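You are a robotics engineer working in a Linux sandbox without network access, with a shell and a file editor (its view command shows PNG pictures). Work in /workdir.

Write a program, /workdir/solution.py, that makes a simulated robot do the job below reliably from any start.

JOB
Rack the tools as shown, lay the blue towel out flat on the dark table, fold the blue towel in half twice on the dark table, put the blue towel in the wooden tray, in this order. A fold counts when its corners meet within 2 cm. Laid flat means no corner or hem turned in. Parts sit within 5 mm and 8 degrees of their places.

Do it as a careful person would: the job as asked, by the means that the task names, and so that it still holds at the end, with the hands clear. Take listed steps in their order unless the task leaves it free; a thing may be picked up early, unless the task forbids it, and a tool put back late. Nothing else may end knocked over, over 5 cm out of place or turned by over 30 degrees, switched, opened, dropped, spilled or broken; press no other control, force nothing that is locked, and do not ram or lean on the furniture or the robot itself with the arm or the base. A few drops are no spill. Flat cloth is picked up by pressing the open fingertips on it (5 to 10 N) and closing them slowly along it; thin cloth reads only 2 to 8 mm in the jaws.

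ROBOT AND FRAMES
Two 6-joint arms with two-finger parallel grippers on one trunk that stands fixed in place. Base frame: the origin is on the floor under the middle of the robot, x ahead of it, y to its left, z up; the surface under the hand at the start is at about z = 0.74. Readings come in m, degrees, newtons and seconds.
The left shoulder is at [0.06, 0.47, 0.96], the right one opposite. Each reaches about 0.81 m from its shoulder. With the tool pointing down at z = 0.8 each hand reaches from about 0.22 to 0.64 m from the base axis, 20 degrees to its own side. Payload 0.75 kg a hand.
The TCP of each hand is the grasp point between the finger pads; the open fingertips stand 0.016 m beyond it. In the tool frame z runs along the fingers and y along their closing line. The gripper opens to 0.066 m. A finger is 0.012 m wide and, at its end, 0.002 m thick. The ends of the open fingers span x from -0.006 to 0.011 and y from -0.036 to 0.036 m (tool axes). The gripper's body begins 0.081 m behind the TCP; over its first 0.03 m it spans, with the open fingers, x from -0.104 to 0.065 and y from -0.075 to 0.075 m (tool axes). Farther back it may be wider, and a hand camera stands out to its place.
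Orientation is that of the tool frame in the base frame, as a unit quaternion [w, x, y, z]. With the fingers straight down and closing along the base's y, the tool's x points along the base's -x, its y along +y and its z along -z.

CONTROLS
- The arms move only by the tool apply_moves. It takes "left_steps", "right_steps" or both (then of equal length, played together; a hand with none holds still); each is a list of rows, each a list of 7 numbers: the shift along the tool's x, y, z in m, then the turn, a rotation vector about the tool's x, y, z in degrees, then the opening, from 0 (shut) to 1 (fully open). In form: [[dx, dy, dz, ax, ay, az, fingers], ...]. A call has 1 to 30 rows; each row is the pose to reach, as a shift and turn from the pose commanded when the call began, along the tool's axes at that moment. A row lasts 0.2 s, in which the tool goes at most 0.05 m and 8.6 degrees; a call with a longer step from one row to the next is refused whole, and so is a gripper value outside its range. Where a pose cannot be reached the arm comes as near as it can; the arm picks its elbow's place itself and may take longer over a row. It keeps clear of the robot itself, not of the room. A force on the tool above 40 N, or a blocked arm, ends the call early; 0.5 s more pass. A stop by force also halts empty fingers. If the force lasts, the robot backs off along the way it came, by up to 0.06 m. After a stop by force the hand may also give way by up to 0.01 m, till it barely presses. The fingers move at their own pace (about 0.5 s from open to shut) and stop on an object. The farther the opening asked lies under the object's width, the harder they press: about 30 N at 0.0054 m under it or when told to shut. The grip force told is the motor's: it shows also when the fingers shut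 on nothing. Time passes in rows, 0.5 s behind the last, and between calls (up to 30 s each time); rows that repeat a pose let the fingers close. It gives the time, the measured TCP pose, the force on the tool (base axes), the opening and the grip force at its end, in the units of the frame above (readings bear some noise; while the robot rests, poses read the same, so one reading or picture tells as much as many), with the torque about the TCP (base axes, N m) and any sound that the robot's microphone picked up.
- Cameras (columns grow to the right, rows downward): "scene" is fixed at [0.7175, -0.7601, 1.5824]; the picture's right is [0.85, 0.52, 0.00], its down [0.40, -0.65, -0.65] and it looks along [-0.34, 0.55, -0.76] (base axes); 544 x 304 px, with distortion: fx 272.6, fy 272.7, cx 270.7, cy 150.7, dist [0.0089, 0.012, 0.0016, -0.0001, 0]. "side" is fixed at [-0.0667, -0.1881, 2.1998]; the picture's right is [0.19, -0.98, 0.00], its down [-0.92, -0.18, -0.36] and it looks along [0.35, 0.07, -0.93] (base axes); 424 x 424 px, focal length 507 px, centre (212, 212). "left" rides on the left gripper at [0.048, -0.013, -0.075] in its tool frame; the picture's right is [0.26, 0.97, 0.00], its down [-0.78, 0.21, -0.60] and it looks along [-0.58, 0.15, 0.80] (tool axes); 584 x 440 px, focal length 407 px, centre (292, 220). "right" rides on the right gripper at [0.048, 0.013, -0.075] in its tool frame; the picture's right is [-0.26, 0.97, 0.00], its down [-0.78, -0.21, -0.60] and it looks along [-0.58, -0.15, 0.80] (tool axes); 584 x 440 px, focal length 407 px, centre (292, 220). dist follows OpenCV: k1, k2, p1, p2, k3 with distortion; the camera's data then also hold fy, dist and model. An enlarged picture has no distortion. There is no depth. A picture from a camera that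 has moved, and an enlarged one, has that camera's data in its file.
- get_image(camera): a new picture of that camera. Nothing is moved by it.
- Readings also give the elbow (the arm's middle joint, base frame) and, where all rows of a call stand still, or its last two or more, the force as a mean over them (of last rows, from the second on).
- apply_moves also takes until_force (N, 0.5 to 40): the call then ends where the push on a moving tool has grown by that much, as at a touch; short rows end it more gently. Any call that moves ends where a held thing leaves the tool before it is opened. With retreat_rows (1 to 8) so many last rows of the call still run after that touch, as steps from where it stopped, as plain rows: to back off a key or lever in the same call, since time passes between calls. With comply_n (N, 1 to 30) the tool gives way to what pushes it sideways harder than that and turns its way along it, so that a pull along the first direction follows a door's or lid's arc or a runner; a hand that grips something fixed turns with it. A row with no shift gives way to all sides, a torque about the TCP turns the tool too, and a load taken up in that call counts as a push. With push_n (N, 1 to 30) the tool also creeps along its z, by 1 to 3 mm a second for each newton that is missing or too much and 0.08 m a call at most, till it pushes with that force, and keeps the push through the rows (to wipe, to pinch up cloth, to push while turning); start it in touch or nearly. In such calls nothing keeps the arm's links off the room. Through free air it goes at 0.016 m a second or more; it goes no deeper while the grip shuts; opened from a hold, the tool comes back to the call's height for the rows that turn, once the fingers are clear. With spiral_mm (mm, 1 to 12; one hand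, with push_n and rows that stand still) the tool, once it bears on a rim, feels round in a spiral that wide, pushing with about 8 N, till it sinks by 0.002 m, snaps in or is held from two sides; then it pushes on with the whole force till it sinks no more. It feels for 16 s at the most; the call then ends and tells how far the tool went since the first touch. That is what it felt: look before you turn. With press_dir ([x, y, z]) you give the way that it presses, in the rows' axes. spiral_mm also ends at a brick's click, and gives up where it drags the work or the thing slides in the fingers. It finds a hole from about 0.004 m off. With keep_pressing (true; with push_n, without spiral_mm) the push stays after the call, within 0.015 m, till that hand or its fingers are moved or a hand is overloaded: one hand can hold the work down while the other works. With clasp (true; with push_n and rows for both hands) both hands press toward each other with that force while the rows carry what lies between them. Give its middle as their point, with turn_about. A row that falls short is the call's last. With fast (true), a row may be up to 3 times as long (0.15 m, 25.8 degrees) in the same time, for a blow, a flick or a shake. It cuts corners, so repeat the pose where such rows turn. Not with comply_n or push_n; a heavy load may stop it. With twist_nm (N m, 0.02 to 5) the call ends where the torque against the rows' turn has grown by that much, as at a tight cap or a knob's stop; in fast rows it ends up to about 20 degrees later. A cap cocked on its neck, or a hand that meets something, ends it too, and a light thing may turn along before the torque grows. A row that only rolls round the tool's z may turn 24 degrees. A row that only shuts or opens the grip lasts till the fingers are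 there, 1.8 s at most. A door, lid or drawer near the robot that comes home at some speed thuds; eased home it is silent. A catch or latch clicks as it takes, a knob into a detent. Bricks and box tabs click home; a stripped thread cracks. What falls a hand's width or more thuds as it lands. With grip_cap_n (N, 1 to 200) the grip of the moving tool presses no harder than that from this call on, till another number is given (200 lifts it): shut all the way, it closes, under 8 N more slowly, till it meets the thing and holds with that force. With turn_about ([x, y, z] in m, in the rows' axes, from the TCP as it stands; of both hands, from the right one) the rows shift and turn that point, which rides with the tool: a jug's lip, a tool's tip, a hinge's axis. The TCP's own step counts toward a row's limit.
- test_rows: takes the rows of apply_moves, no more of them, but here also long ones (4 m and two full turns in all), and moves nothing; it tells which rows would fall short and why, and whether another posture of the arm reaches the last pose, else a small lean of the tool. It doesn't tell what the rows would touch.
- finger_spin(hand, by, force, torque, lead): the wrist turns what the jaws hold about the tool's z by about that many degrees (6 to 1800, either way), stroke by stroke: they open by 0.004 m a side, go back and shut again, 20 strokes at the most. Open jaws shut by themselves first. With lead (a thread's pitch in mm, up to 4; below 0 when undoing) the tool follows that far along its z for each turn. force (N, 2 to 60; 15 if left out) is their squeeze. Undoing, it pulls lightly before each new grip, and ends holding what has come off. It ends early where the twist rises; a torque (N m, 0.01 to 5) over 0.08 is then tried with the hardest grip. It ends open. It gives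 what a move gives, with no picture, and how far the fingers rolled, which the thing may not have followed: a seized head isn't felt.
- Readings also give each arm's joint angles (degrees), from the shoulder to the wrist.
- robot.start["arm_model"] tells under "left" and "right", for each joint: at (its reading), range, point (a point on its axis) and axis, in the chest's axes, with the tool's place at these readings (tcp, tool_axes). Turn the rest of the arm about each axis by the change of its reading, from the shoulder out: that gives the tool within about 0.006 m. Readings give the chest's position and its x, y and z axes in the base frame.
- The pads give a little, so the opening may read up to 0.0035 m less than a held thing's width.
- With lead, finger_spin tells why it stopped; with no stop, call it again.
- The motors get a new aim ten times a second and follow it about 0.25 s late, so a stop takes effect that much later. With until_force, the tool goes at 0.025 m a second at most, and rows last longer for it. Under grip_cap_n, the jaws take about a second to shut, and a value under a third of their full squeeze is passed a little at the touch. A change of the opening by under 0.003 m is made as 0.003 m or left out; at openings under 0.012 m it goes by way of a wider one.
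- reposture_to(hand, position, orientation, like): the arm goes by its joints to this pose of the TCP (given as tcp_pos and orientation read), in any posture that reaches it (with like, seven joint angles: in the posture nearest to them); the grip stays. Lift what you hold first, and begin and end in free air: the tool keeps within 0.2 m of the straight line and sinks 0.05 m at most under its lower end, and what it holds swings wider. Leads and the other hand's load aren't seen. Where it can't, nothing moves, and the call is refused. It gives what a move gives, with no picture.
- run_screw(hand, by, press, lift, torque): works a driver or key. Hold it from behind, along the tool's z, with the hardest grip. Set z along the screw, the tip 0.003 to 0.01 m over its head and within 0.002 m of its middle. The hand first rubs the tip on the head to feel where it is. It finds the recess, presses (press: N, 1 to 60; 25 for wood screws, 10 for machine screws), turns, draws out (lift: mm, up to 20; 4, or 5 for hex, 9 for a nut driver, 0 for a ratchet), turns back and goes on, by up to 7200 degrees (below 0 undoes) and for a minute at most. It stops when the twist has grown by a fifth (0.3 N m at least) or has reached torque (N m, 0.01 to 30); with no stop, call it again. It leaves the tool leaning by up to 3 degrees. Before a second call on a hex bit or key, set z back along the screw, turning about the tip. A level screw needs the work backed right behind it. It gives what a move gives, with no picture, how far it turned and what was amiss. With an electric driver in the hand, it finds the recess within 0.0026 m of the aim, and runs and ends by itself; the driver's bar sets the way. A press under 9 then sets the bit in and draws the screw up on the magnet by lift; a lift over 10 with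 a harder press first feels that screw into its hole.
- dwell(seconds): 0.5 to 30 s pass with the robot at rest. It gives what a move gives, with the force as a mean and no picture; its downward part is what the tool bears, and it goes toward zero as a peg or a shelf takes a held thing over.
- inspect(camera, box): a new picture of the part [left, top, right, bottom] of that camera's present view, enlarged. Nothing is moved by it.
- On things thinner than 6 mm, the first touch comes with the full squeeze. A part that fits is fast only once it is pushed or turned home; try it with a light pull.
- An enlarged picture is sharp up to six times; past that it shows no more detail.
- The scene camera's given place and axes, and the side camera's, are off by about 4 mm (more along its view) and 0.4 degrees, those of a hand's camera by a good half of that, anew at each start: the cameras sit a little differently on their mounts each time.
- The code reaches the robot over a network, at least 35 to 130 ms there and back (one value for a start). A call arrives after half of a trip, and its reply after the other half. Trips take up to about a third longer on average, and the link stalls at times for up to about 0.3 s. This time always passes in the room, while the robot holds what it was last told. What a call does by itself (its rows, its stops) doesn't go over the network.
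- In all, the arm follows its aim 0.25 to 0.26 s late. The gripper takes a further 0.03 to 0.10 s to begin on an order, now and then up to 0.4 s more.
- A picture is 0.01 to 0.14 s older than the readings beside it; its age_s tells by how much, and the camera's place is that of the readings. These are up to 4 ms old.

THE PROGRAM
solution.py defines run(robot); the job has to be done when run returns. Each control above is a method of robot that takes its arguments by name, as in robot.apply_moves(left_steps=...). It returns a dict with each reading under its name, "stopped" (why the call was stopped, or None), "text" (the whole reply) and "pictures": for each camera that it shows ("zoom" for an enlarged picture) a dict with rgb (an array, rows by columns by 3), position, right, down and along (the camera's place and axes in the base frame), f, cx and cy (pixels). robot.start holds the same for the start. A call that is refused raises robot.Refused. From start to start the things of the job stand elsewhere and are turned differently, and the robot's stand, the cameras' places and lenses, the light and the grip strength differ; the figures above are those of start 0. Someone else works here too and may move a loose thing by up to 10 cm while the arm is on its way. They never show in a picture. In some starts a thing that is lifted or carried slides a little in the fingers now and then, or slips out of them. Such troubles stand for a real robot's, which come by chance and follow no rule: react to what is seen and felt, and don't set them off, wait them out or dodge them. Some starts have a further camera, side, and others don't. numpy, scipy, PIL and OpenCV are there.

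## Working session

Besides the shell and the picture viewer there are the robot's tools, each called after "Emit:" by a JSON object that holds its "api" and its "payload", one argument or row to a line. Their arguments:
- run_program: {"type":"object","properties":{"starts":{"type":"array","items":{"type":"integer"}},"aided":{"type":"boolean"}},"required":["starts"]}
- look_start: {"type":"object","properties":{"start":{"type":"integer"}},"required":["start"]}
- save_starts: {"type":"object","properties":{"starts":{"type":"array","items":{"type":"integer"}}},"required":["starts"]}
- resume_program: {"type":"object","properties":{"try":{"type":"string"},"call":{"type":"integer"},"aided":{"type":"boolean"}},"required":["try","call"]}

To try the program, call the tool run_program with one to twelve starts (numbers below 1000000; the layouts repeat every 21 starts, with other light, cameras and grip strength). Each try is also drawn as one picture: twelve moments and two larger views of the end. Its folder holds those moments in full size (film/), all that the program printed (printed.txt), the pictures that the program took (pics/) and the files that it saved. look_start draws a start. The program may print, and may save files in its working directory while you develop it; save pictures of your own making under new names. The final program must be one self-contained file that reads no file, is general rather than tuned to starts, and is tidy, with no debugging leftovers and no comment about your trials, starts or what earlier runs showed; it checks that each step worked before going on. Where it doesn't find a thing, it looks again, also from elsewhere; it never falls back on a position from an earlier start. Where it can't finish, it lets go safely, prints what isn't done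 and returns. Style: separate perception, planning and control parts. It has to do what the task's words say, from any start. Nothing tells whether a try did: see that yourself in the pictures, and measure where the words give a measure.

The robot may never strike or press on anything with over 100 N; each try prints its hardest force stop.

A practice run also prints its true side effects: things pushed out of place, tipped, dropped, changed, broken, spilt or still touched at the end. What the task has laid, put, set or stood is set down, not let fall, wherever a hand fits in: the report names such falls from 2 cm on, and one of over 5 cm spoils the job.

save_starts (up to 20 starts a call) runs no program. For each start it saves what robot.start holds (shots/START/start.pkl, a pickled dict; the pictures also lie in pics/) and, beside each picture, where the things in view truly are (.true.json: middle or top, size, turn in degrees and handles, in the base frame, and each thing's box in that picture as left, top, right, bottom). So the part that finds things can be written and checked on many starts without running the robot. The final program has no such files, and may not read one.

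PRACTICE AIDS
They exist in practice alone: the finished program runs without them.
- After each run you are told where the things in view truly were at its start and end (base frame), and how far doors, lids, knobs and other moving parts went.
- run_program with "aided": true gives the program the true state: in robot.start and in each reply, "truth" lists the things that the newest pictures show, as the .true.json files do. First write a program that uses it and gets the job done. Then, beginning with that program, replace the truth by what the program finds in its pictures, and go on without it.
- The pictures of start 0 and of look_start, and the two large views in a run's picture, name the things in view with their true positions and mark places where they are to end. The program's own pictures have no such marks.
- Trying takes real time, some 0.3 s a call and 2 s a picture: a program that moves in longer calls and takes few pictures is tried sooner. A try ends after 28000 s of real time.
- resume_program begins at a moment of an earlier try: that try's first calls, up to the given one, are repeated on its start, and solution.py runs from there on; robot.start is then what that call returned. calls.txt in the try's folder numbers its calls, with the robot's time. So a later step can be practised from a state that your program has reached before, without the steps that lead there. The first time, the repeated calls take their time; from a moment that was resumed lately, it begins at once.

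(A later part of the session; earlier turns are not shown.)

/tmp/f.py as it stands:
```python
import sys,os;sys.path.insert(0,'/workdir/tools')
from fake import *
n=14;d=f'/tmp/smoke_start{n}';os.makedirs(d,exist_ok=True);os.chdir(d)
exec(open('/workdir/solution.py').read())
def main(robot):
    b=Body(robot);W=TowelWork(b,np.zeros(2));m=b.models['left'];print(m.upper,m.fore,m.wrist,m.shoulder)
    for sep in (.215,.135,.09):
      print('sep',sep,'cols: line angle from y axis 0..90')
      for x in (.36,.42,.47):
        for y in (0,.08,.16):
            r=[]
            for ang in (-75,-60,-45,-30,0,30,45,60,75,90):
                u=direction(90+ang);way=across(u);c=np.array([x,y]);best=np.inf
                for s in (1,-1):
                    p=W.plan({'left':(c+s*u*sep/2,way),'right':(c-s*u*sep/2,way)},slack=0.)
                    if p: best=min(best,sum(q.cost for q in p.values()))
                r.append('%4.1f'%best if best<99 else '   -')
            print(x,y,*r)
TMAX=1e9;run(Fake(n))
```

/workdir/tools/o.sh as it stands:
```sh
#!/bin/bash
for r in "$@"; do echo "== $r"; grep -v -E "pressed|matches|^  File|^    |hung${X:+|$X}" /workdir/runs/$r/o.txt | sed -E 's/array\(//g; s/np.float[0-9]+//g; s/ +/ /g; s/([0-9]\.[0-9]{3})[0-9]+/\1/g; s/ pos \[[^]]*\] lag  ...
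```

```bash
cd /workdir; awk '{n=substr($1,2)+0} n>=325&&n<=376' runs/051_start14/o.txt | grep -v "pressed" | sed -E 's/array\(//g; s/np.float[0-9]+//g; s/ +/ /g; s/([0-9]\.[0-9]{3})[0-9]+/\1/g' | cut -c1-250; echo; for s in 14 35 39 47; do echo == $s; awk '{n=substr($1,2)+0} n<=235' runs/051_start$s/o.txt | grep "MAP\|hung\|edge\|dipped\|down\|pulled" | sed -E 's/array\(//g; s/np.float[0-9]+//g; s/ +/ /g; s/([0-9]\.[0-9]{3})[0-9]+/\1/g; s/misfit.*\)\] \[/[/; s/\{.*\}//; s/(open [0-9.]+).*/\1/' | cut -c1-120 | head -22; done
```

```text
[325 519s] MAP 3 share 0.972 misfit 0.026 un 1.71 [0.378 0.280] [(0.3), (0.3), (0.4), (2.7), (2.4)] [276 279 741] [518 255 741] [547 -91 741] [276 -92 744] open 0.99
[325 519s] hems [((0.376), [([ 0.541, -0.093]), (0.317)), ([0.538 , 0.283]), 2.0)]), ((0.337), [([ 0.541, -0.093]), (0.317)), ([0.552, 0.244 ]), 2.0)]), ((0.369), [([ 0.270, -0.091]), (0.313)), ([0.272 , 0.278]), (0.369))]), ((0.346), [([ 0.541, -0.0
[331 532s] pinched left 2.6/16 right 2.6/16
[337 539s] hung 0.580 [574 267 971] [575 252 782] [589 -97 763] [570 -88 965] open 0.1
[343 548s] edge [241 269 744] [467 267 741] [ 471 -103 741] [234 -97 741] open 0.86 [[244., 247., 763.]), [243., -79., 759.])]
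[348 554s] far left [0.453 0.265] [238 257 683] [459 268 741] [ 471 -103 741] [234 -96 741] open 0.87
[358 568s] far right [ 0.465 -0.103] [236 258 685] [460 271 741] [ 471 -103 741] [ 239 -103 691] open 0.86
[365 580s] pulled {'left': ((0.094), (0.008)), 'right': ((0.082), (2.810e-16))} [277 276 741] [549 276 741] [549 -98 741] [271 -94 744] open 1.0
[376 599s] MAP 4 share 0.979 misfit 0.009 un 0.58 [0.377 0.279] [(0.3), (0.3), (0.4), (0.5)] [279 275 741] [552 270 741] [ 544 -104 741] [271 -95 744] open 1.0
[376 599s] FLAT

== 14
[12 24s] MAP 2 share 0.223 [ 631 -317 744] [ 729 -297 741] [ 647 -231 798] [ 505 -257 741] open 0.23
[30 61s] tip Corner(place=[ 0.253, -0.000]), inward=[ 0.898, -0.439]), long_edge=[0.954, 0.298]), flaw=(1.307)) 0.401 [3
[43 86s] hung [ 245 246 1023] [ 221 271 1022] [270 -12 846] [ 226 -109 1002] open 0.31
[46 89s] dipped [229 246 897] [204 270 896] [241 -10 719] [ 210 -102 875] open 0.31
[50 96s] down [527 244 756] [504 269 747] [346 -3 741] [ 492 -106 748] open 0.43
[59 108s] MAP 3 share 0.450 [526 237 762] [520 280 741] [347 -4 741] [466 -94 747] open 0.46
[72 128s] hung 0.580 [568 257 975] [548 265 841] [602 -60 776] [582 -87 978] open 0.13
[78 136s] edge [238 258 747] [358 268 741] [457 -57 741] [258 -94 763] open 0.66
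[100 169s] pulled  [226 243 717] [457 247 741] [550 -70 741] [ 274 -114 741] open 0.95
[109 182s] MAP 3 share 0.943 [229 242 714] [457 248 741] [546 -79 741] [ 274 -114 741] open 0.97
[116 193s] pulled  [280 279 741] [514 260 741] [564 -72 741] [289 -92 744] open 0.96
[125 208s] MAP 3 share 0.959 [279 279 741] [518 259 741] [561 -82 741] [289 -91 745] open 0.97
[137 227s] hung 0.580 [582 262 972] [564 247 781] [ 557 -107 778] [566 -80 971] open 0.15
[143 235s] edge [249 263 745] [447 251 741] [ 476 -102 741] [240 -86 758] open 0.84
[165 268s] pulled  [278 282 741] [527 261 741] [551 -85 741] [274 -81 744] open 1.0
[174 283s] MAP 3 share 0.971 [278 282 741] [525 263 741] [548 -91 741] [274 -81 743] open 1.0
[186 303s] hung 0.580 [571 270 972] [576 259 786] [558 -99 770] [575 -81 963] open 0.13
[192 311s] edge [239 270 746] [449 242 741] [ 454 -108 741] [242 -91 743] open 0.82
[214 343s] pulled  [275 279 741] [517 252 741] [546 -88 741] [271 -88 747] open 0.98
[225 363s] MAP 4 share 0.969 [274 279 741] [519 255 741] [542 -95 741] [271 -88 747] open 0.99
== 35
[12 24s] MAP 2 share 0.221 [ 630 -317 744] [ 729 -297 741] [ 647 -232 798] [ 505 -258 741] open 0.23
[28 58s] tip Corner(place=[0.376, 0.111]), inward=[ 0.589, -0.808 ]), long_edge=[0.984, 0.177 ]), flaw=(2.386)) 0.357 [3
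[47 99s] tip Corner(place=[0.363, 0.033]), inward=[ 0.963, -0.268]), long_edge=[ 0.411, -0.911]), flaw=(0.611)) 0.314 [ 
[66 138s] tip Corner(place=[0.309, 0.084]), inward=[ 0.901, -0.431]), long_edge=[ 0.324, -0.945]), flaw=(0.259)) 0.389 [
[79 162s] hung [301 134 832] [ 233 266 1014] [219 11 806] [ 250 -86 1018] open 0.29
[82 165s] dipped [293 129 741] [215 265 888] [207 7 684] [231 -87 897] open 0.31
[86 172s] down [481 119 741] [514 272 741] [295 -5 741] [526 -92 741] open 0.54
[95 186s] MAP 3 share 0.554 [481 119 741] [524 275 744] [295 -5 741] [524 -99 741] open 0.55
[107 204s] hung 0.580 [536 224 853] [575 266 977] [577 -83 966] [575 -51 776] open 0.18
[113 212s] edge [359 275 741] [244 267 752] [241 -94 745] [447 -49 741] open 0.68
[135 246s] pulled  [493 259 743] [266 252 745] [ 292 -113 746] [545 -61 741] open 0.9
[144 261s] MAP 3 share 0.883 [504 258 741] [266 252 746] [ 292 -113 746] [543 -64 741] open 0.91
[151 274s] pulled  [554 252 741] [310 264 743] [ 308 -107 742] [561 -57 741] open 0.89
[160 289s] MAP 3 share 0.888 [553 255 741] [310 264 744] [ 307 -106 741] [561 -63 741] open 0.9
[172 307s] hung 0.580 [618 289 785] [577 261 971] [589 -84 966] [586 -65 777] open 0.17
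[178 315s] edge [455 296 741] [245 263 742] [257 -92 747] [461 -64 741] open 0.85
[200 346s] pulled  [552 274 741] [276 264 741] [ 289 -109 741] [546 -80 741] open 1.0
[211 365s] MAP 4 share 0.977 [551 274 741] [278 263 741] [ 288 -110 741] [543 -86 741] open 1.0
[223 384s] hung 0.580 [595 274 766] [570 267 975] [591 -87 962] [583 -85 781] open 0.15
[229 392s] edge [470 277 741] [239 269 748] [257 -98 741] [454 -82 741] open 0.86
== 39
[4 7s] MAP 2 share 0.239 [ 662 -415 741] [ 733 -332 741] [ 726 -373 766] [ 528 -458 741] open 0.25
[20 42s] tip Corner(place=[0.340, 0.045]), inward=[ 0.590, -0.807]), long_edge=[ 0.992, -0.125]), flaw=(0.279)) 0.390 [ 
[33 66s] hung [167 14 838] [ 239 132 1009] [ 325 -136 859] [ 240 -226 1007] open 0.4
[36 70s] dipped [165 17 712] [218 132 886] [ 296 -134 741] [ 217 -224 882] open 0.33
[40 76s] down [300 31 742] [519 136 741] [452 -81 741] [ 512 -238 741] open 0.55
[50 92s] MAP 3 share 0.570 [300 32 742] [537 138 741] [452 -80 741] [ 508 -250 741] open 0.57
[83 142s] MAP 2 share 0.568 [323 54 743] [542 142 741] [452 -80 741] [ 506 -251 741] open 0.56
[97 163s] hung 0.600 [609 102 980] [606 82 787] [ 549 -144 912] [ 581 -230 970] open 0.2
[103 171s] edge [256 109 759] [449 71 746] [ 289 -144 741] [ 235 -236 756] open 0.48
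[129 208s] MAP 4 share 0.403 [244 113 662] [435 66 748] [ 274 -150 741] [ 256 -222 632] open 0.43
[138 222s] MAP 4 share 0.396 [244 113 662] [435 66 748] [ 274 -150 741] [ 256 -222 632] open 0.43
[156 256s] tip Corner(place=[ 0.297, -0.032]), inward=[ 0.74 , -0.672]), long_edge=[ 0.999, -0.026]), flaw=(0.693)) 0.38
[169 280s] hung [ 273 -134 827] [ 236 -223 998] [176 22 838] [ 230 127 1009] open 0.31
[172 283s] dipped [ 259 -132 746] [ 212 -225 873] [167 26 717] [209 129 889] open 0.29
[176 290s] down [ 356 -142 741] [ 507 -239 743] [310 33 741] [504 131 741] open 0.52
[183 298s] MAP 2 share 0.536 [ 356 -142 741] [ 525 -246 744] [310 33 741] [509 136 741] open 0.54
[196 318s] hung 0.600 [ 626 -221 770] [ 599 -198 969] [603 121 979] [603 122 776] open 0.22
[202 326s] edge [ 464 -234 742] [ 237 -205 745] [251 129 759] [437 125 741] open 0.87
[224 360s] pulled  [ 540 -236 744] [ 273 -213 747] [300 153 741] [532 125 741] open 0.99
[233 375s] MAP 3 share 0.978 [ 545 -235 742] [ 274 -212 746] [299 153 741] [532 126 741] open 0.99
== 47
[4 6s] MAP 2 share 0.231 [ 679 -314 741] [ 740 -245 741] [ 662 -233 786] [ 547 -405 742] open 0.23
[20 42s] tip Corner(place=[0.367, 0.045]), inward=[ 0.583, -0.811]), long_edge=[ 0.988, -0.150]), flaw=(0.307)) 0.381 [3
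[33 68s] hung [150 37 837] [ 229 148 1015] [ 301 -117 869] [ 234 -194 1007] open 0.37
[36 71s] dipped [168 41 712] [209 150 891] [ 290 -111 746] [ 213 -196 880] open 0.32
[40 78s] down [293 49 743] [508 159 741] [435 -99 741] [ 507 -212 741] open 0.56
[50 94s] MAP 3 share 0.578 [294 50 743] [528 164 741] [435 -99 741] [ 508 -230 741] open 0.58
[85 147s] MAP 3 share 0.556 [311 65 742] [543 160 741] [435 -98 741] [ 500 -236 741] open 0.58
[98 169s] hung 0.600 [595 145 981] [586 146 794] [ 628 -210 782] [ 592 -183 962] open 0.18
[104 177s] edge [239 147 758] [400 109 741] [ 443 -216 741] [ 232 -192 736] open 0.83
[126 211s] pulled  [268 167 741] [491 125 741] [ 548 -193 741] [ 273 -199 741] open 0.97
[135 226s] MAP 3 share 0.962 [267 167 741] [491 128 741] [ 544 -196 741] [ 275 -197 741] open 0.98
[147 246s] hung 0.600 [587 153 966] [587 147 779] [ 618 -214 770] [ 590 -198 970] open 0.13
[153 254s] edge [225 154 748] [459 158 741] [ 464 -214 741] [ 239 -203 750] open 0.86
[175 286s] pulled  [265 153 741] [540 155 744] [ 543 -212 741] [ 267 -221 741] open 1.0
[184 301s] MAP 3 share 0.986 [265 153 741] [537 160 742] [ 540 -216 741] [ 267 -219 741] open 1.0
[198 320s] hung [207 158 799] [209 156 801] [ 227 -217 803] [ 217 -215 801] open 0.07
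[200 322s] dipped [209 160 677] [211 158 680] [ 231 -214 678] [ 220 -213 676] open 0.09
[204 327s] down [285 157 746] [287 160 741] [ 292 -217 745] [ 289 -215 747] open 0.47
[214 344s] MAP 3 share 0.501 [285 157 746] [287 160 741] [ 293 -217 745] [ 290 -215 747] open 0.51
[217 352s] edge right [ 0.427 -0.029] [ 0.284 -0.030] [-0.007 -0.000] [33, 3] [0, 0]
```

```bash
cd /workdir; for s in 26 47 56 98 77 89; do echo == $s $(grep -h "'tent'" runs/051_start$s/o.txt | cut -d' ' -f3-); sed -n '/STAGE 2 2/,/STAGE [34] [04]/p' runs/051_start$s/o.txt | grep -v "pressed\|STAGE" | sed -E 's/array\(//g; s/np.float[0-9]+//g; s/ +/ /g; s/([0-9]\.[0-9]{3})[0-9]+/\1/g; s/share.*\)\] \[/[/; s/open [0-9.]+//; s/\[ /[/g; s/D03.*max/max/' | cut -c1-150; done
```

```text
== 26 {'tent': 0.022, 'over': 0.009, 'leeway': 0.006}
[191 312s] edge right [0.427 -0.031] [0.282 -0.027] [-0. 0.] [30, 0] [-2, -2]
[195 317s] surface -0.000
[202 327s] pinched right 0.0/1
[209 338s] pinched right 4.0/15
[210 338s] gathered [323 -205 744] [318 -202 748] [320 157 745] [318 151 744]  D01 7 D23 6 max 362
[213 342s] tent [323 -205 743] [318 -203 748] [327 147 745] [324 141 744]  D01 7 D23 7 max 352
[214 343s] miss [1. 0.2 -0.3] [0.1 0.1 0.1] F [-2. 7. 1.] 
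[216 346s] gathered 0.004 23.9 ([0.370, -0.035]), [-0.115, 0.008 ])) [314 -198 743] [312 -197 748] [319 138 745] [320 136 743]  D01 5 D23 3 max 336
[220 354s] hung [219 -34 786] [215 -24 794] [234 -18 798] [238 -41 789] 
[222 356s] dipped [212 -35 667] [208 -24 676] [225 -19 679] [232 -41 670] 
[226 363s] down [280 -28 745] [284 -20 751] [294 -11 741] [279 -31 741]  [[446., -32.]), [452., -144.])]
[236 380s] MAP 3 [280 -28 745] [283 -20 751] [294 -11 741] [279 -31 741] 
== 47 {'tent': 0.015, 'over': 0.006, 'leeway': 0.006}
[217 352s] edge right [0.427 -0.029] [0.284 -0.030] [-0.007 -0.000] [33, 3] [0, 0]
[221 357s] surface -1.339e-05
[228 367s] pinched right 3.6/16
[229 367s] gathered [295 147 745] [296 150 741] [314 -203 745] [312 -201 746]  D01 5 D23 3 max 353
[232 372s] tent [302 140 745] [304 143 741] [314 -204 745] [311 -202 746]  D01 5 D23 4 max 347
[233 373s] miss [-1.1 -0.4 -0.1] [-0.1 0.2 0.1] F [0. -1. 1.] 
[235 377s] gathered 0.004 16.7 ([0.369 , -0.031]), [-0.111, 0.000])) [271 105 741] [293 133 741] [308 -199 744] [305 -195 746]  D01 36 D23 5 max 332
[239 385s] hung [219 -16 802] [222 -32 789] [211 -31 787] [208 -21 801] 
[241 388s] dipped [221 -11 685] [230 -35 666] [216 -33 665] [213 -24 675] 
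[245 393s] down [301 -1 741] [277 -27 741] [277 -24 747] [285 -15 748]  [[450., -29.]), [451., -143.])]
[255 411s] MAP 3 [300 -1 741] [276 -27 742] [276 -25 746] [284 -16 748] 
== 56 {'tent': 0.015, 'over': 0.006, 'leeway': 0.006}
[228 362s] edge left [0.424 0.084] [0.286 0.083] [0. 0.] [9, 30] [0, 0]
[232 367s] surface 0.001
[239 378s] pinched left 0.0/4
[246 388s] pinched left 0.0/12
[254 400s] pinched left 4.5/14
[255 400s] gathered [358 249 743] [360 254 741] [314 -104 741] [314 -103 750]  D01 6 D23 9 max 361
[258 404s] tent [359 251 743] [361 255 741] [314 -103 741] [314 -101 750]  D01 5 D23 9 max 361
[259 405s] miss [-1.3 0.4 0.3] [-0. 0.1 -0.2] F [-3. -8. 3.] 
[261 409s] gathered 0.002 17.1 ([0.366, 0.089]), [0.105, 0.003])) [356 251 743] [361 255 741] [313 -101 741] [302 -77 750]  D01 7 D23 28 max 359
[265 417s] hung [209 -32 794] [206 28 772] [224 33 734] [212 -70 794] 
[267 419s] dipped [215 -28 673] [209 28 654] [236 38 617] [214 -69 672] 
[271 426s] down [289 -31 743] [270 28 744] [235 41 740] [289 -78 741]  [[452., 52.]), [450., -53.])]
[282 446s] MAP 3 [290 -31 743] [270 28 744] [235 41 740] [288 -78 741] 
== 98 {'tent': 0.022, 'over': 0.009, 'leeway': 0.006}
[146 241s] edge left [0.425 0.083] [0.286 0.084] [-0.003 0. ] [0, 33] [0, 0]
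[150 246s] surface 0.001
[157 256s] pinched left 0.0/3
[164 266s] pinched left 0.0/2
[172 276s] pinched left 2.7/15
[173 276s] gathered [328 248 743] [332 247 741] [308 -99 742] [311 -93 752]  D01 5 D23 12 max 348
[176 280s] tent [329 255 743] [333 254 741] [311 -99 741] [314 -93 752]  D01 5 D23 13 max 354
[177 281s] miss [-2. 3.1 0.1] [0.4 -0.3 0. ] F [0. 1. 0.] 
[179 285s] gathered 0.002 17.2 ([0.366, 0.090]), [0.107, 0.002 ])) [332 256 743] [336 255 741] [306 -92 742] [301 -70 752]  D01 5 D23 25 max 349
[183 293s] hung [202 -20 793] [197 58 773] [268 20 758] [203 -41 802] 
[185 295s] dipped [197 -18 674] [192 63 657] [251 13 644] [224 -29 680] 
[189 301s] down [292 -28 745] [275 63 763] [248 18 741] [327 -68 777]  [[452., 55.]), [453., -54.])]
[200 320s] MAP 3 [290 -30 744] [273 64 763] [247 18 741] [324 -77 766] 
== 77 {'tent': 0.015, 'over': 0.006, 'leeway': 0.006}
[180 306s] edge left [0.424 0.081] [0.284 0.080] [0. 0.] [0, 33] [0, 0]
[184 311s] surface 0.001
[191 322s] pinched left 1.9/14
[192 322s] gathered [323 262 741] [321 258 742] [327 -98 743] [312 -96 741]  D01 5 D23 15 max 360
[195 326s] tent [322 265 741] [320 260 742] [331 -93 743] [315 -92 741]  D01 5 D23 16 max 358
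[196 327s] miss [0.6 0.5 1.6] [0.3 -0.1 -0. ] F [-1. -6. 2.] 
[198 330s] gathered 0.004 14.0 ([0.368, 0.084]), [0.111, -0.001])) [311 254 741] [310 251 743] [320 -83 743] [310 -85 741]  D01 4 D23 10 max 339
[202 338s] hung [217 -60 789] [217 -68 798] [224 -62 800] [221 -60 789] 
[204 340s] dipped [213 -57 668] [213 -64 676] [255 -38 686] [254 -35 678] 
[208 346s] down [289 -68 743] [295 -71 744] [304 -61 741] [291 -58 742]  [[450., 58.]), [448., -51.])]
[219 365s] MAP 3 [289 -68 743] [294 -71 744] [303 -62 741] [290 -58 742] 
[221 371s] again tray 1.03
[221 371s] tray est-true [-7.7 -0.2 0. ] tilt 0.0/0
[223 374s] edge [0.477 -0.003] [-0.004 0. ]
[229 382s] pinched right 3.7/16
[230 382s] gathered [300 -65 744] [320 -69 745] [315 -60 741] [301 -56 742]  D01 20 D23 15 max 23
[240 398s] MAP 3 [290 -59 744] [312 -66 745] [305 -55 741] [292 -51 742] 
== 89 {'tent': 0.015, 'over': 0.006, 'leeway': 0.006}
[244 393s] edge right [0.427 -0.029] [0.283 -0.029] [-0.004 -0. ] [30, 0] [0, 0]
[248 398s] surface 0.000
[255 409s] pinched right 0.0/10
[261 416s] ! {'right hand out of reach, approached as far as the arm can': "row 4 (row 4: the arm would meet the robot's body; short by 0.0 m and 0.0 
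[262 417s] ! {'right hand out of reach, approached as far as the arm can': "row 1 (row 1: the arm would meet the robot's body; short by 0.0 m and 0.0 
[263 422s] pinched right 3.9/14
[264 422s] gathered [312 153 746] [312 153 741] [317 -213 741] [315 -208 742]  D01 5 D23 5 max 366
[267 426s] tent [314 151 746] [313 152 741] [317 -214 741] [315 -209 742]  D01 5 D23 5 max 366
[268 427s] miss [0.8 0.9 -0.2] [0. -0.3 -0. ] F [-1. 5. 2.] 
[270 431s] gathered 0.004 17.9 ([0.367, -0.033]), [-0.107, 0.001 ])) [301 139 746] [302 140 741] [307 -205 741] [305 -199 742]  D01 5 D23 6 max 345
[274 440s] hung [227 -18 789] [213 -23 784] [210 -24 783] [206 -14 799] 
[276 442s] dipped [229 -18 669] [218 -21 664] [214 -23 663] [213 -18 673] 
[280 448s] down [288 -9 741] [282 -13 744] [279 -15 745] [284 -13 746]  [[451., -34.]), [453., -139.])]
[290 465s] MAP 3 [286 -9 741] [280 -13 744] [277 -15 745] [282 -14 746] 
[292 470s] again tray 1.14
[292 470s] tray est-true [-1.6 -2. 0. ] tilt 0.0/0
[294 474s] edge [0.472 -0.073] [0. 0.]
[300 482s] pinched right 12.3/12
[301 482s] gathered [290 -10 741] [284 -14 744] [282 -16 745] [287 -15 746]  D01 8 D23 5 max 11
[305 490s] tray [451 -210 809] [443 -203 802] [438 -200 802] [436 -199 810]  D01 13 D23 8 max 19
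[307 491s] tray [453 -216 775] [444 -208 769] [440 -205 769] [438 -205 777]  D01 13 D23 8 max 19
[309 493s] tray [457 -281 766] [453 -269 764] [451 -266 766] [444 -268 771]  D01 13 D23 9 max 19
[311 496s] tray [459 -328 747] [460 -320 749] [455 -311 749] [445 -300 747]  D01 8 D23 15 max 31
[313 498s] tray [459 -329 747] [460 -320 750] [455 -311 750] [445 -301 747]  D01 10 D23 14 max 31
[316 500s] tray [460 -329 747] [460 -320 749] [455 -311 749] [447 -304 747]  D01 9 D23 11 max 28
[323 511s] MAP 2 [460 -329 747] [461 -320 749] [456 -311 749] [448 -304 747] 
[325 515s] again tray 1.18
[325 515s] tray est-true [-1.3 -1.6 0. ] tilt 0.0/0
```

```bash
cd /workdir; ls runs | sed 's/_start.*//' | uniq -c | tail -22 | tr '\n' ' '; for f in f2 f3 f4 f5 f6 f7 g1 j1; do echo "--- $f"; cut -c1-260 exp/$f.py; done; grep -l "lean" runs/*/o.txt
```

```text
      1 030       1 031      12 032      12 033       6 034       4 035       3 036       8 037      10 038       8 039       8 040      12 041      12 042       1 043       1 044      12 045       1 046       1 047       1 048       1 049      12 050      12 051 --- f2
TMAX=1e9
def setup(robot):
    b,_=boot(robot);T=true_room(b,robot);W=TowelWork(b,np.array([.38,.05]))
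    if int(hashlib_key(robot))%21==14: b.room.solids.pop('shaker cap')
    return b,T,W
def kite(b,W,m,closed,hand,depth=.015,roll=0.,wipe=True,end=np.array([.50,.03]),see=True):
    box=m.rectangle();way=box.axes[0];out=box.axes[1]*np.sign(box.axes[1]@closed)
    c=m.middle_line(box.centre+(box.size[1]/2-depth)*out,way)
    W.park(OTHER[hand]);W.pinch(W.hover(W.plan({hand:(c,way)},slack=0.)));note('gathered',spread_of(b.robot))
    arm=b.arms[hand];none=np.zeros(2);onward=direction(0.);drop=.19
    yaw=min((90.,-90.),key=lambda y:abs(wrap(y-arm.model.heading(end))))
    if see:
        for h in (.05,.30): W.carry(arm.fingertip[:2]-.3*min(h,.2)*out,TABLE_Z+h,none,{hand:W.yaws()[hand]})
        o=OTHER[hand];g=b.planners[o].viewpoint(arm.fingertip-.11*UP,.32,70.)
        if g is not None: b.travel({o:g},hold=2);b.look(o);note('hang',arm.fingertip,corners(b.robot),spread_of(b.robot));W.park(o)
    W.lay({hand:yaw},end,onward,drop,wipe=wipe);W.let_go([hand]);W.place=end-.1*onward
    m=W.map_towel([hand],1);note('KITE',spread_of(b.robot));return m
def main(robot):
    b,T,W=setup(robot);m=W.map_towel(['left'],1);kite(b,W,m,direction(0.),'left')
--- f3
TMAX=1e9
def main(robot):
    b,_=boot(robot);T=true_room(b,robot);W=TowelWork(b,np.array([.38,.05]))
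    if int(hashlib_key(robot))%21==14: b.room.solids.pop('shaker cap')
    m=W.map_towel();c=plan_packet(b.planners,b.room);W.fold_strip(m,c);W.place=c-[.11,0];m=W.map_towel();note('FOLD2',spread_of(robot))
    t=tray_of(T);W.into_tray(m,t);W.place=t.centre;W.map_towel(['right']);note('TRAY',spread_of(robot))
--- f4
TMAX=1e9
def main(robot):
    b,_=boot(robot);T=true_room(b,robot);W=TowelWork(b,np.array([.41,-.03]))
    if int(hashlib_key(robot))%21==14: b.room.solids.pop('shaker cap')
    VAR.update(inset=.007,back=.024)
    e,w=plan_strip(b.planners,b.room);note(e,w)
    m=W.map_towel();W.fold_sheet(m,e,w);W.place=e-.066*w;m=W.map_towel();note('FOLD1',spread_of(robot))
    W.fold_strip2(m,w,np.array([.45,-.03]));W.place=np.array([.39,-.03]);m=W.map_towel();note('FOLD2',spread_of(robot))
--- f5
TMAX=1e9
def main(robot):
    b,_=boot(robot);T=true_room(b,robot);W=TowelWork(b,np.array([.41,-.03]))
    if int(hashlib_key(robot))%21==14: b.room.solids.pop('shaker cap')
    VAR.update(inset=.018,tent=.03,span=0.)
    e=np.array([.445,-.05])
    m=W.map_towel();W.fold_sheet(m,e);W.place=e-.066*AHEAD;m=W.map_towel();note('FOLD1',spread_of(robot))
    W.fold_strip(m,np.array([.485,-.05]));W.place=np.array([.39,-.05]);m=W.map_towel();note('FOLD2',spread_of(robot))
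--- f6
TMAX=1e9
def main(robot):
    b,_=boot(robot);T=true_room(b,robot);W=TowelWork(b,np.array([.36,-.05]))
    if int(hashlib_key(robot))%21==14: b.room.solids.pop('shaker cap')
    VAR.update(inset=.018,tent=.015,span=0.,draw=.018,over=.006)
    m=W.map_towel()
    W.fold_strip(m,np.array([.495,-.05]));W.place=np.array([.39,-.05]);m=W.map_towel();note('FOLD2',spread_of(robot))
--- f7
TMAX=1e9
def main(robot):
    b,_=boot(robot);T=true_room(b,robot);W=TowelWork(b,np.array([.38,-.045]))
    if int(hashlib_key(robot))%21==14: b.room.solids.pop('shaker cap')
    VAR.update(depth=.035,lean=4.5)
    m=W.map_towel(least=1);t=tray_of(T);W.into_tray(m,t);W.place=t.centre;W.map_towel(['right'],1);note('TRAY',spread_of(robot))
--- g1
TMAX=130;WIPE_DRAW=0
def main(robot):
    b,_=boot(robot);T=true_room(b,robot);h='right';W=TowelWork(b,np.array(T['blue towel']['centre'][:2]));v=variant()
    towel=W.map_towel(['right'],1)
    a=b.arms[h]
    def rows(g,**k):
        b.play({h:np.tile(a.command,(len(g),1))+np.outer(np.arange(len(g))%2,np.eye(6)[5])*.6},{h:np.array(g)/1000.},**k)
    P=lambda: b.pushing([h],8.)
    R=[34.4,28.8,23.2,17.6,12.]
    def say(): out.append('%.1f/%.0f'%(a.width*1e3,a.squeeze))
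    seqs=[lambda:(rows(R,**P()),rows([0])),
      lambda:(rows(R,**P()),rows([0,0],**P())),
      lambda:(rows(R[:-1],**P()),rows([0,0],**P())),
      lambda:(rows(R+[0]*3,**P()),say(),rows([9],**P()),rows([0,0],**P())),
      lambda:rows([0,0,0,0],grip_cap_n=24,**P()),
      lambda:(rows(R,**P()),rows([0,0],grip_cap_n=24,**P())),
      lambda:(rows(R+[0]*3,**P()),say(),rows([0],grip_cap_n=24)),
      lambda:(rows(R+[8,4,0,0,0],**P()),say(),rows([1]),say(),rows([0]))]
    rim=towel.outline[::6];share,inward,_=towel.around(rim)
    f=plan_pinch(b.planners[h],rim+.03*inward,inward,12*share,centred=True,other=False);t=b.models[h].forward(f[1].posture)
    b.travel({h:b.models[h].inverse(raised(t,.05))},hold=1,grips={h:.04},gap=.015)
    while 1:
        out=[]
        for z in (.01,-.001): b.settle({h:raised(t,z)})
        b.press([h],8.,3);seqs[v]();say();b.lift([h],.035);say();note(*out)
        b.settle({h:raised(t,-.001)});b.press([h],5.,2);rows([12,20,30,40],grip_cap_n=200,**b.pushing([h],5.));b.lift([h],.04)
--- j1
TMAX=400
def main(robot):
    b,views=boot(robot);h='left';a=b.arms[h];m=b.models[h];rec=[]
    def go(q,n=1):
        b.play({h:np.tile(q,(n,1))});rec.append((a.command.copy(),a.joints.copy(),a.force.copy(),np.array(b.reply[h+'_wrist_torque']),a.pose))
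    rng=np.random.default_rng(1)
    for p,yaw in (((.56,.27,.97),-110.),((.62,.15,.97),-135.),((.40,.40,.97),0.)):
        q=m.inverse(Pose(np.array(p),attitude(yaw,0.)));b.glide({h:q},hold=2);rec.append(None)
        for s in list(np.arange(1,7))+list(np.arange(5,-7,-1))+list(np.arange(-5,1)):
            go(q+.35*s*np.array([1,1,-1,1,1,1]))
        for k in range(20): go(q+rng.uniform(-1,1,6)*[.8,1.2,1.2,1,1.2,1],1+k%2)
        go(q,6)
    pickle.dump(rec,open('rec.pkl','wb'))
runs/020_start18/o.txt
runs/020_start25/o.txt
runs/020_start26/o.txt
runs/020_start47/o.txt
runs/020_start5/o.txt
runs/020_start7/o.txt
runs/023_start14/o.txt
runs/025_start14/o.txt
runs/026_start14/o.txt
runs/027_start14/o.txt
runs/040_start11/o.txt
runs/040_start12/o.txt
runs/040_start13/o.txt
runs/040_start18/o.txt
runs/040_start20/o.txt
runs/040_start4/o.txt
runs/040_start6/o.txt
runs/040_start9/o.txt
```

```bash
cd /workdir; for r in 020_start18 020_start25 020_start26 020_start47 020_start5 020_start7 023_start14 025_start14 026_start14 027_start14; do echo == $r; grep "lean\|variant" runs/$r/o.txt | cut -c1-170 | head -8; done; cat exp/e1.py exp/e2.py exp/e3.py | cut -c1-240; grep -h "KITE\|FOLD2" runs/0[2-4]*/o.txt | cut -c1-80 | head -30; ls runs/*/ | head -20
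```

```text
== 020_start18
[0 0s] variant 6
[49 90s] T 6 0.8/4 0.8/4 lean -0.2 -0.7 z 741
[60 102s] T 8 0.0/6 0.0/5 lean -0.5 -0.5 z 741
[70 113s] T 1 0.0/25 lean -0.7 -0.8 z 741
[81 126s] T 3 0.0/6 0.0/6 lean -1.1 -1.8 z 743
[92 138s] T 5 3.1/4 2.3/13 lean -0.8 -0.6 z 741
[102 150s] T 7 0.0/18 lean -1.3 -1.7 z 741
[112 161s] T 0 2.0/17 lean -1.1 -2.0 z 741
== 020_start25
[0 0s] variant 1
[48 86s] T 1 0.0/2 0.0/3 lean -0.6 -0.7 z 749
[59 100s] T 3 0.0/3 0.0/2 lean -0.5 -0.8 z 741
[69 112s] T 5 2.2/26 lean -0.7 -1.0 z 741
[79 124s] T 7 2.2/14 lean -0.5 -0.8 z 741
[89 136s] T 0 0.0/19 lean -0.5 -1.1 z 741
[99 149s] T 2 0.0/20 lean -0.2 -0.4 z 741
[110 162s] T 4 0.0/6 0.0/6 lean 0.9 1.0 z 741
== 020_start26
[0 0s] variant 5
[49 87s] T 5 2.5/14 lean -0.3 -0.6 z 741
[59 99s] T 7 2.5/15 lean -0.7 -1.2 z 741
[70 110s] T 0 0.0/2 0.0/1 lean -0.6 -2.4 z 741
[80 124s] T 2 2.2/15 lean -0.7 -1.2 z 740
[90 136s] T 4 2.2/14 lean 0.7 0.7 z 740
[101 149s] T 6 2.2/14 lean -1.0 -1.7 z 741
[111 162s] T 8 2.2/14 lean -0.7 -1.2 z 741
== 020_start47
[0 0s] variant 3
[50 90s] T 3 0.0/3 0.0/3 lean -0.6 -0.9 z 741
[60 102s] T 5 2.2/27 lean -0.4 -1.0 z 741
[71 115s] T 7 0.0/3 0.0/3 lean -0.6 -1.6 z 747
[81 127s] T 0 0.0/23 lean -0.4 -1.3 z 741
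[91 140s] T 2 0.0/12 lean -0.7 -1.6 z 741
[101 152s] T 4 0.0/22 lean 0.6 0.5 z 741
[113 169s] T 6 0.0/2 0.0/1 lean -0.8 -1.6 z 741
== 020_start5
[0 0s] variant 0
[49 86s] T 0 0.0/11 lean -0.2 -0.7 z 741
[59 100s] T 2 0.0/10 lean -0.6 -0.7 z 741
[69 111s] T 4 0.0/25 lean 1.4 1.1 z 741
[80 125s] T 6 2.3/15 lean -0.2 -0.6 z 741
[90 137s] T 8 2.3/17 lean -0.6 -0.7 z 740
[100 150s] T 1 2.0/33 lean -0.7 -0.3 z 740
[110 161s] T 3 0.0/17 lean -0.6 -1.1 z 741
== 020_start7
[0 0s] variant 4
[48 83s] T 4 0.0/4 0.0/4 lean 2.0 1.1 z 757
[59 96s] T 6 0.0/18 lean -0.8 -1.0 z 756
[70 109s] T 8 0.0/7 0.0/7 lean -0.1 -0.1 z 746
[81 121s] T 1 0.0/4 0.0/4 lean -0.4 -0.5 z 748
[92 133s] T 3 0.0/3 0.0/3 lean -1.3 -1.6 z 746
[102 145s] T 5 2.5/29 lean -0.8 -1.5 z 741
[113 157s] T 7 0.4/3 0.4/2 lean -0.8 -0.6 z 741
== 023_start14
[30 142s] T {} 0.0/8 lean 0.2 w 0.0 [582 237 741] [408 183 741] [547 -62 753] [399 -42 741] open 0.52
[46 161s] T {'anch': 0} 0.0/20 lean 0.3 w 0.0 [583 289 741] [413 241 741] [555 -38 746] [405   5 741] open 0.53
[62 179s] T {'d': 0.025} 2.0/17 lean 0.2 w 1.7 [573 298 771] [426 284 759] [548 -18 748] [412  39 741] open 0.46
[78 198s] T {'d': 0.025, 'anch': 0} 1.7/15 lean 0.1 w 1.7 [607 313 775] [459 296 741] [545 -21 746] [412  44 741] open 0.47
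[94 216s] T {'lean': 3.0} 0.0/21 lean -2.9 w 0.0 [598 316 771] [421 292 741] [545 -21 747] [411  45 741] open 0.51
[110 235s] T {'d': 0.048} 2.0/21 lean 0.3 w 1.7 [584 307 778] [425 290 748] [545 -20 747] [411  44 741] open 0.46
[126 253s] T {'d': 0.025, 'F': 5.0} 0.0/5 lean -0.1 w 0.0 [597 315 772] [421 286 741] [544 -20 748] [410  43 741] open 0.5
[142 272s] T {'d': 0.018} 0.0/6 lean -0.0 w 0.0 [596 314 772] [423 286 741] [544 -20 748] [410  43 741] open 0.49
== 025_start14
[22 273s] T {} 2.0/14 lean 0.1 w 1.7 [385 265 799] [427 282 741] [341 -74 741] [333 -86 741] open 0.51
[38 292s] T {'anch': 0} 1.7/16 lean 0.3 w 1.7 [412 307 764] [429 310 741] [348 -48 741] [341 -57 741] open 0.5
== 026_start14
[13 256s] T {'lean': 3} 2.3/16 lean 3.7 w 2.3 [414 266 741] [439 259 768] [342 -69 741] [333 -80 741] open 0.48
[31 279s] T {'lean': 7} 2.0/16 lean 7.2 w 1.7 [382 264 742] [426 260 771] [340 -64 741] [344 -64 745] open 0.46
[49 302s] T {'lean': 3, 'F': 14.0} 9.0/14 lean 3.5 w 2.3 [374 251 741] [419 259 747] [338 -77 741] [317 -60 741] open 0.47
[66 320s] T {'lean': 15} 8.1/18 lean 15.5 w 3.2 [368 229 746] [423 263 754] [335 -84 741] [313 -68 741] open 0.47
[83 340s] T {'on': 1, 'F': 14.0, 'op': 0.056, 'anch': 0} 13.9/12 lean 0.7 w 2.6 [343 242 741] [406 270 745] [315 -42 741] [295 -26 741] open 0.42
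[100 359s] T {'on': 1, 'F': 20.0, 'op': 0.056, 'anch': 0} 2.3/18 lean 1.1 w 2.3 [343 234 741] [403 266 749] [349 -60 747] [324 -24 741] open 0.41
[117 377s] T {'on': 1, 'lean': 3, 'op': 0.056, 'anch': 0} 3.8/14 lean 3.9 w 3.8 [338 233 741] [398 259 741] [344 -48 744] [317 -10 741] open 0.4
[134 394s] T {'on': 1, 'F': 4.0, 'op': 0.056, 'anch': 0} 10.1/12 lean 0.3 w 9.6 [346 245 741] [408 265 741] [339 -24 743] [317   9 741] open 0.39
== 027_start14
[50 231s] edge 10.4/13 lean 5.0 tip [424. 260. 742.] off 31 [376 282 741] [370 275 741] [368 -85 741] [361 -81 744] open 0.48
TMAX=9999
def trial(b,W,h,mid,way,o):
    a=b.arms[h];op=o.get('op',.048);F=o.get('F',8.);an=o.get('anch',1)
    f=plan_pinch(b.planners[h],mid,way,slack=0.,other=False);t=b.models[h].forward(f[1].posture);s=f[1].inner;W.inner[h]=s
    L=o.get('lean',0);t=raised(tool_at(t.p+t.R@FINGERTIP,t.R@turn(0,-s*L)),op/2*abs(np.sin(np.radians(L))))
    b.travel({h:b.models[h].inverse(raised(t,.035))},hold=1,grips={h:op},gap=.005)
    for z in (.01,-.001): b.settle({h:raised(t,z)})
    b.press([h],F,4);l0=s*np.degrees(np.arcsin(a.pose.R[2,1]));b.look(h)
    W.work_fingers([h],np.append(np.linspace(op,0,9)[1:],[0.]*3),F,an,grip_cap_n=15)
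    r='%.1f/%.0f'%(a.width*1e3,a.squeeze);b.look(h)
    p0=a.pose;b.settle({h:raised(p0,.03)});b.look(h)
    note('T',o,r,'lean %.1f'%l0,'w %.1f'%(a.width*1e3),corners(b.robot))
    b.settle({h:raised(p0,.01)});W.lower([h],-.001);b.press([h],5.,3)
    W.work_fingers([h],np.append(np.linspace(.012,op,5),op),5.,an,grip_cap_n=NO_CAP);b.lift([h],.06);b.look(h)
def main(robot):
    b,_=boot(robot);T=true_room(b,robot);W=TowelWork(b,np.array([.43,.1]));globals()['TMAX']=robot.t+230;W.park('left','right')
    for u,o in ((.3,dict(lean=3)),(.7,dict(lean=7)),(.5,dict(lean=3,F=14.)),(.3,dict(lean=15)),(.5,dict(on=1,F=14.)),(.7,dict(on=1,F=20.)),(.3,dict(on=1,lean=3)),(.5,dict(on=1,F=4.))):
        b.look('scene');c=tc(robot)[:,:2];A,B=(c[0]+c[1])/2,(c[2]+c[3])/2;e=A+u*(B-A);way=across(unit(B-A));h='left' if e[1]>.05 else 'right';W.park(OTHER[h])
        if 'on' in o: trial(b,W,h,e+.06*way,unit(B-A),dict(o,op=.056,anch=0))
        else: trial(b,W,h,e+.008*way,way,o)
TMAX=9999
def fold2(b,W,h,m,d=.036,**k):
    box=m.rectangle();way=-SIDE[h]*box.axes[0]*np.sign(box.axes[0][1]);a=b.arms[h];o=OTHER[h]
    ends=[m.middle_line(box.centre+s*(box.size[0]/2-.03)*way,across(way))+s*.03*way for s in (-1,1)]
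    W.park(o);edge_pinch(b,W,h,ends[0],way,d,**k)
    p0=a.fingertip[:2];p1=ends[1]-d*way;r=length(p1-p0)/2;yaw=W.yaws()[h]
    for th in (30,60,90,120,150,170):
        c,s=np.cos(np.radians(th)),np.sin(np.radians(th))
        W.carry((p0+p1)/2-c*(p1-p0)/2,CLOTH_Z+.008+.8*r*s,np.zeros(2),{h:yaw},.1)
        b.look('scene');b.look(h);note(th,'w %.1f'%(a.width*1e3),corners(b.robot))
    W.lower([h],.008,p1-a.fingertip[:2]);b.look(h)
    b.set_grips({h:.03},4,grip_cap_n=NO_CAP);b.look(h);move(b,h,at_height(.03*way,.03));b.look(h);b.lift([h],.09)
    W.place=p1-.06*way;return W.map_towel()
def main(robot):
    b,_=boot(robot);T=true_room(b,robot);W=TowelWork(b,np.array([.43,.1]));globals()['TMAX']=robot.t+230
    shove(b,T,'shaker cap',[.03,.07,0]);m=W.map_towel()
    W.fold_lengthwise(m,np.array([.46,.10]),direction(0.));m=W.map_towel()
    m=fold2(b,W,'left',m)
TMAX=9999
def main(robot):
    b,_=boot(robot);T=true_room(b,robot);W=TowelWork(b,np.array([.43,.1]));globals()['TMAX']=robot.t+230
    shove(b,T,'shaker cap',[.03,.07,0]);m=W.map_towel();w=direction(15.)
    W.fold(m,1,w,np.array([.40,.075])+.045*w,.006);m=W.map_towel();c=m.rectangle().centre
    W.fold(m,0,direction(0.),np.array([.47,.04]),.006,-w);m=W.map_towel()
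[146 254s] FOLD2 D01 76 D23 75 D03 30 D12 19 max 92
[248 388s] FOLD2 D01 33 D23 30 D03 12 D12 6 max 34
[183 319s] FOLD2 D01 92 D23 86 D03 13 D12 11 max 92
[221 394s] FOLD2 D01 112 D23 129 D03 31 D12 9 max 137
[185 350s] FOLD2 D01 106 D23 81 D03 29 D12 5 max 110
[190 372s] FOLD2 D01 113 D23 103 D03 26 D12 16 max 128
    c=plan_packet(b.planners,b.room);W.fold_strip(m,-w,c);W.place=c;m=W.map_towe
[37 351s] KITE D01 22 D23 46 D03 41 D12 5 max 46
[34 342s] FOLD2 D01 9 D23 13 D03 13 D12 3 max 13
[270 483s] FOLD2 D01 20 D23 38 D03 8 D12 20 max 38
[271 469s] FOLD2 D01 23 D23 35 D03 3 D12 25 max 35
[164 282s] FOLD2 D01 24 D23 13 D03 24 D12 10 max 33
[223 405s] FOLD2 D01 25 D23 38 D03 16 D12 14 max 41
    W.fold_strip2(m,w,np.array([.45,-.03]));W.place=np.array([.39,-.03]);m=W.map
[86 317s] FOLD2 D01 43 D23 9 D03 41 D12 4 max 43
[46 314s] FOLD2 D01 19 D23 9 D03 16 D12 5 max 19
runs/003_start0/:
calls.txt
film
film.png
pics
printed.txt
solution.py

runs/004_start0/:
ba.pkl
cal.pkl
calls.txt
film
film.png
log.pkl
pics
printed.txt
solution.py

runs/004_start1/:
```

```bash
cd /workdir; cut -c1-150 runs/027_start14/o.txt | grep -v pressed | tail -14; ls runs/027_start14/pics | tail -24 | tr '\n' ' '; cat tools/sh.py
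```

```text
[15 177s] MAP area 1.040 misfit 0.0279 [0.3752 0.2855] [np.float64(1.6), np.float64(0.4), np.float64(0.3), np.float64(0.7), np.float64(9.2)] [379 287 
[23 192s] pinched left 2.6/16 right 2.6/15
[29 198s] hung [340 297 783] [342 294 781] [356 -78 771] [338 -76 772] open 0.11
[34 204s] laid [358 292 741] [365 289 741] [369 -86 741] [362 -82 744] open 0.5 [array([472., 265.]), array([476., -64.])]
[43 219s] MAP area 0.559 misfit 0.0176 [0.3848 0.1525] [np.float64(0.7), np.float64(0.4), np.float64(0.3), np.float64(0.3), np.float64(22.6)] [358 292
[50 231s] edge 10.4/13 lean 5.0 tip [424. 260. 742.] off 31 [376 282 741] [370 275 741] [368 -85 741] [361 -81 744] open 0.48
[53 233s] 30 w 2.0 [382 262 812] [369 284 741] [368 -85 741] [361 -81 744] open 0.48
[56 235s] 60 w 2.0 [403 214 859] [369 285 741] [368 -85 741] [361 -81 744] open 0.45
[59 237s] 90 w 2.0 [396 131 887] [347 174 741] [368 -85 741] [361 -81 744] open 0.38
[62 239s] 120 w 2.0 [394  52 871] [335 111 760] [368 -85 741] [361 -81 744] open 0.34
[65 241s] 150 w 2.0 [367 -39 786] [337  68 741] [368 -85 741] [361 -81 744] open 0.31
[68 243s] 170 w 2.0 [401 -79 757] [339  65 741] [368 -86 741] [362 -83 744] open 0.3
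[81 260s] MAP area 0.320 misfit 0.0378 [0.2418 0.1596] [np.float64(2.3), np.float64(0.5), np.float64(2.8), np.float64(1.3)] [388 -88 748] [341  58 741
176_left.json 176_left.png 178_scene.json 178_scene.png 179_left.json 179_left.png 181_scene.json 181_scene.png 182_left.json 182_left.png 184_scene.json 184_scene.png 185_left.json 185_left.png 187_left.json 187_left.png 189_left.json 189_left.png 191_left.json 191_left.png 195_left.json 195_left.png 199_right.json 199_right.png import sys
from lib import *
# usage: sh.py cols scale run:calls,... ...
cols=int(sys.argv[1]);sc=float(sys.argv[2]);ims=[];lab=[]
for a in sys.argv[3:]:
    run,calls=a.split(':');L,M,V=allviews(run,('left','right','scene','side'));S=[]
    for c in calls.split(','):
        if '-' in c: a,b=c.split('-');S+=range(int(a),int(b or 9999)+1)
        else: S.append(int(c))
    for c in S:
        if c not in V: continue
        v=V[c];im=v.rgb.copy();t=tr(v,'blue towel');hand=v.cam in HANDS
        im=up(im) if hand else im[:,:,::-1].copy()
        if t and not os.environ.get('NOT'):
            for k,p in enumerate(t['own_corners']):
                q,d=v.project(np.array(p))
                if d<=0.01: continue
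                q=np.array(v.size)-1-q if hand else q;q=tuple(int(x) for x in q);cv2.circle(im,q,4,(0,0,255),1);cv2.putText(im,str(k),(q[0]+5,q[1]),0,.5,(0,0,255),1)
        ims.append(im);lab.append(f"{run.split('start')[1]}:{c} {v.cam}")
mont(ims,'/workdir/view/a.png',cols,sc,lab)
```

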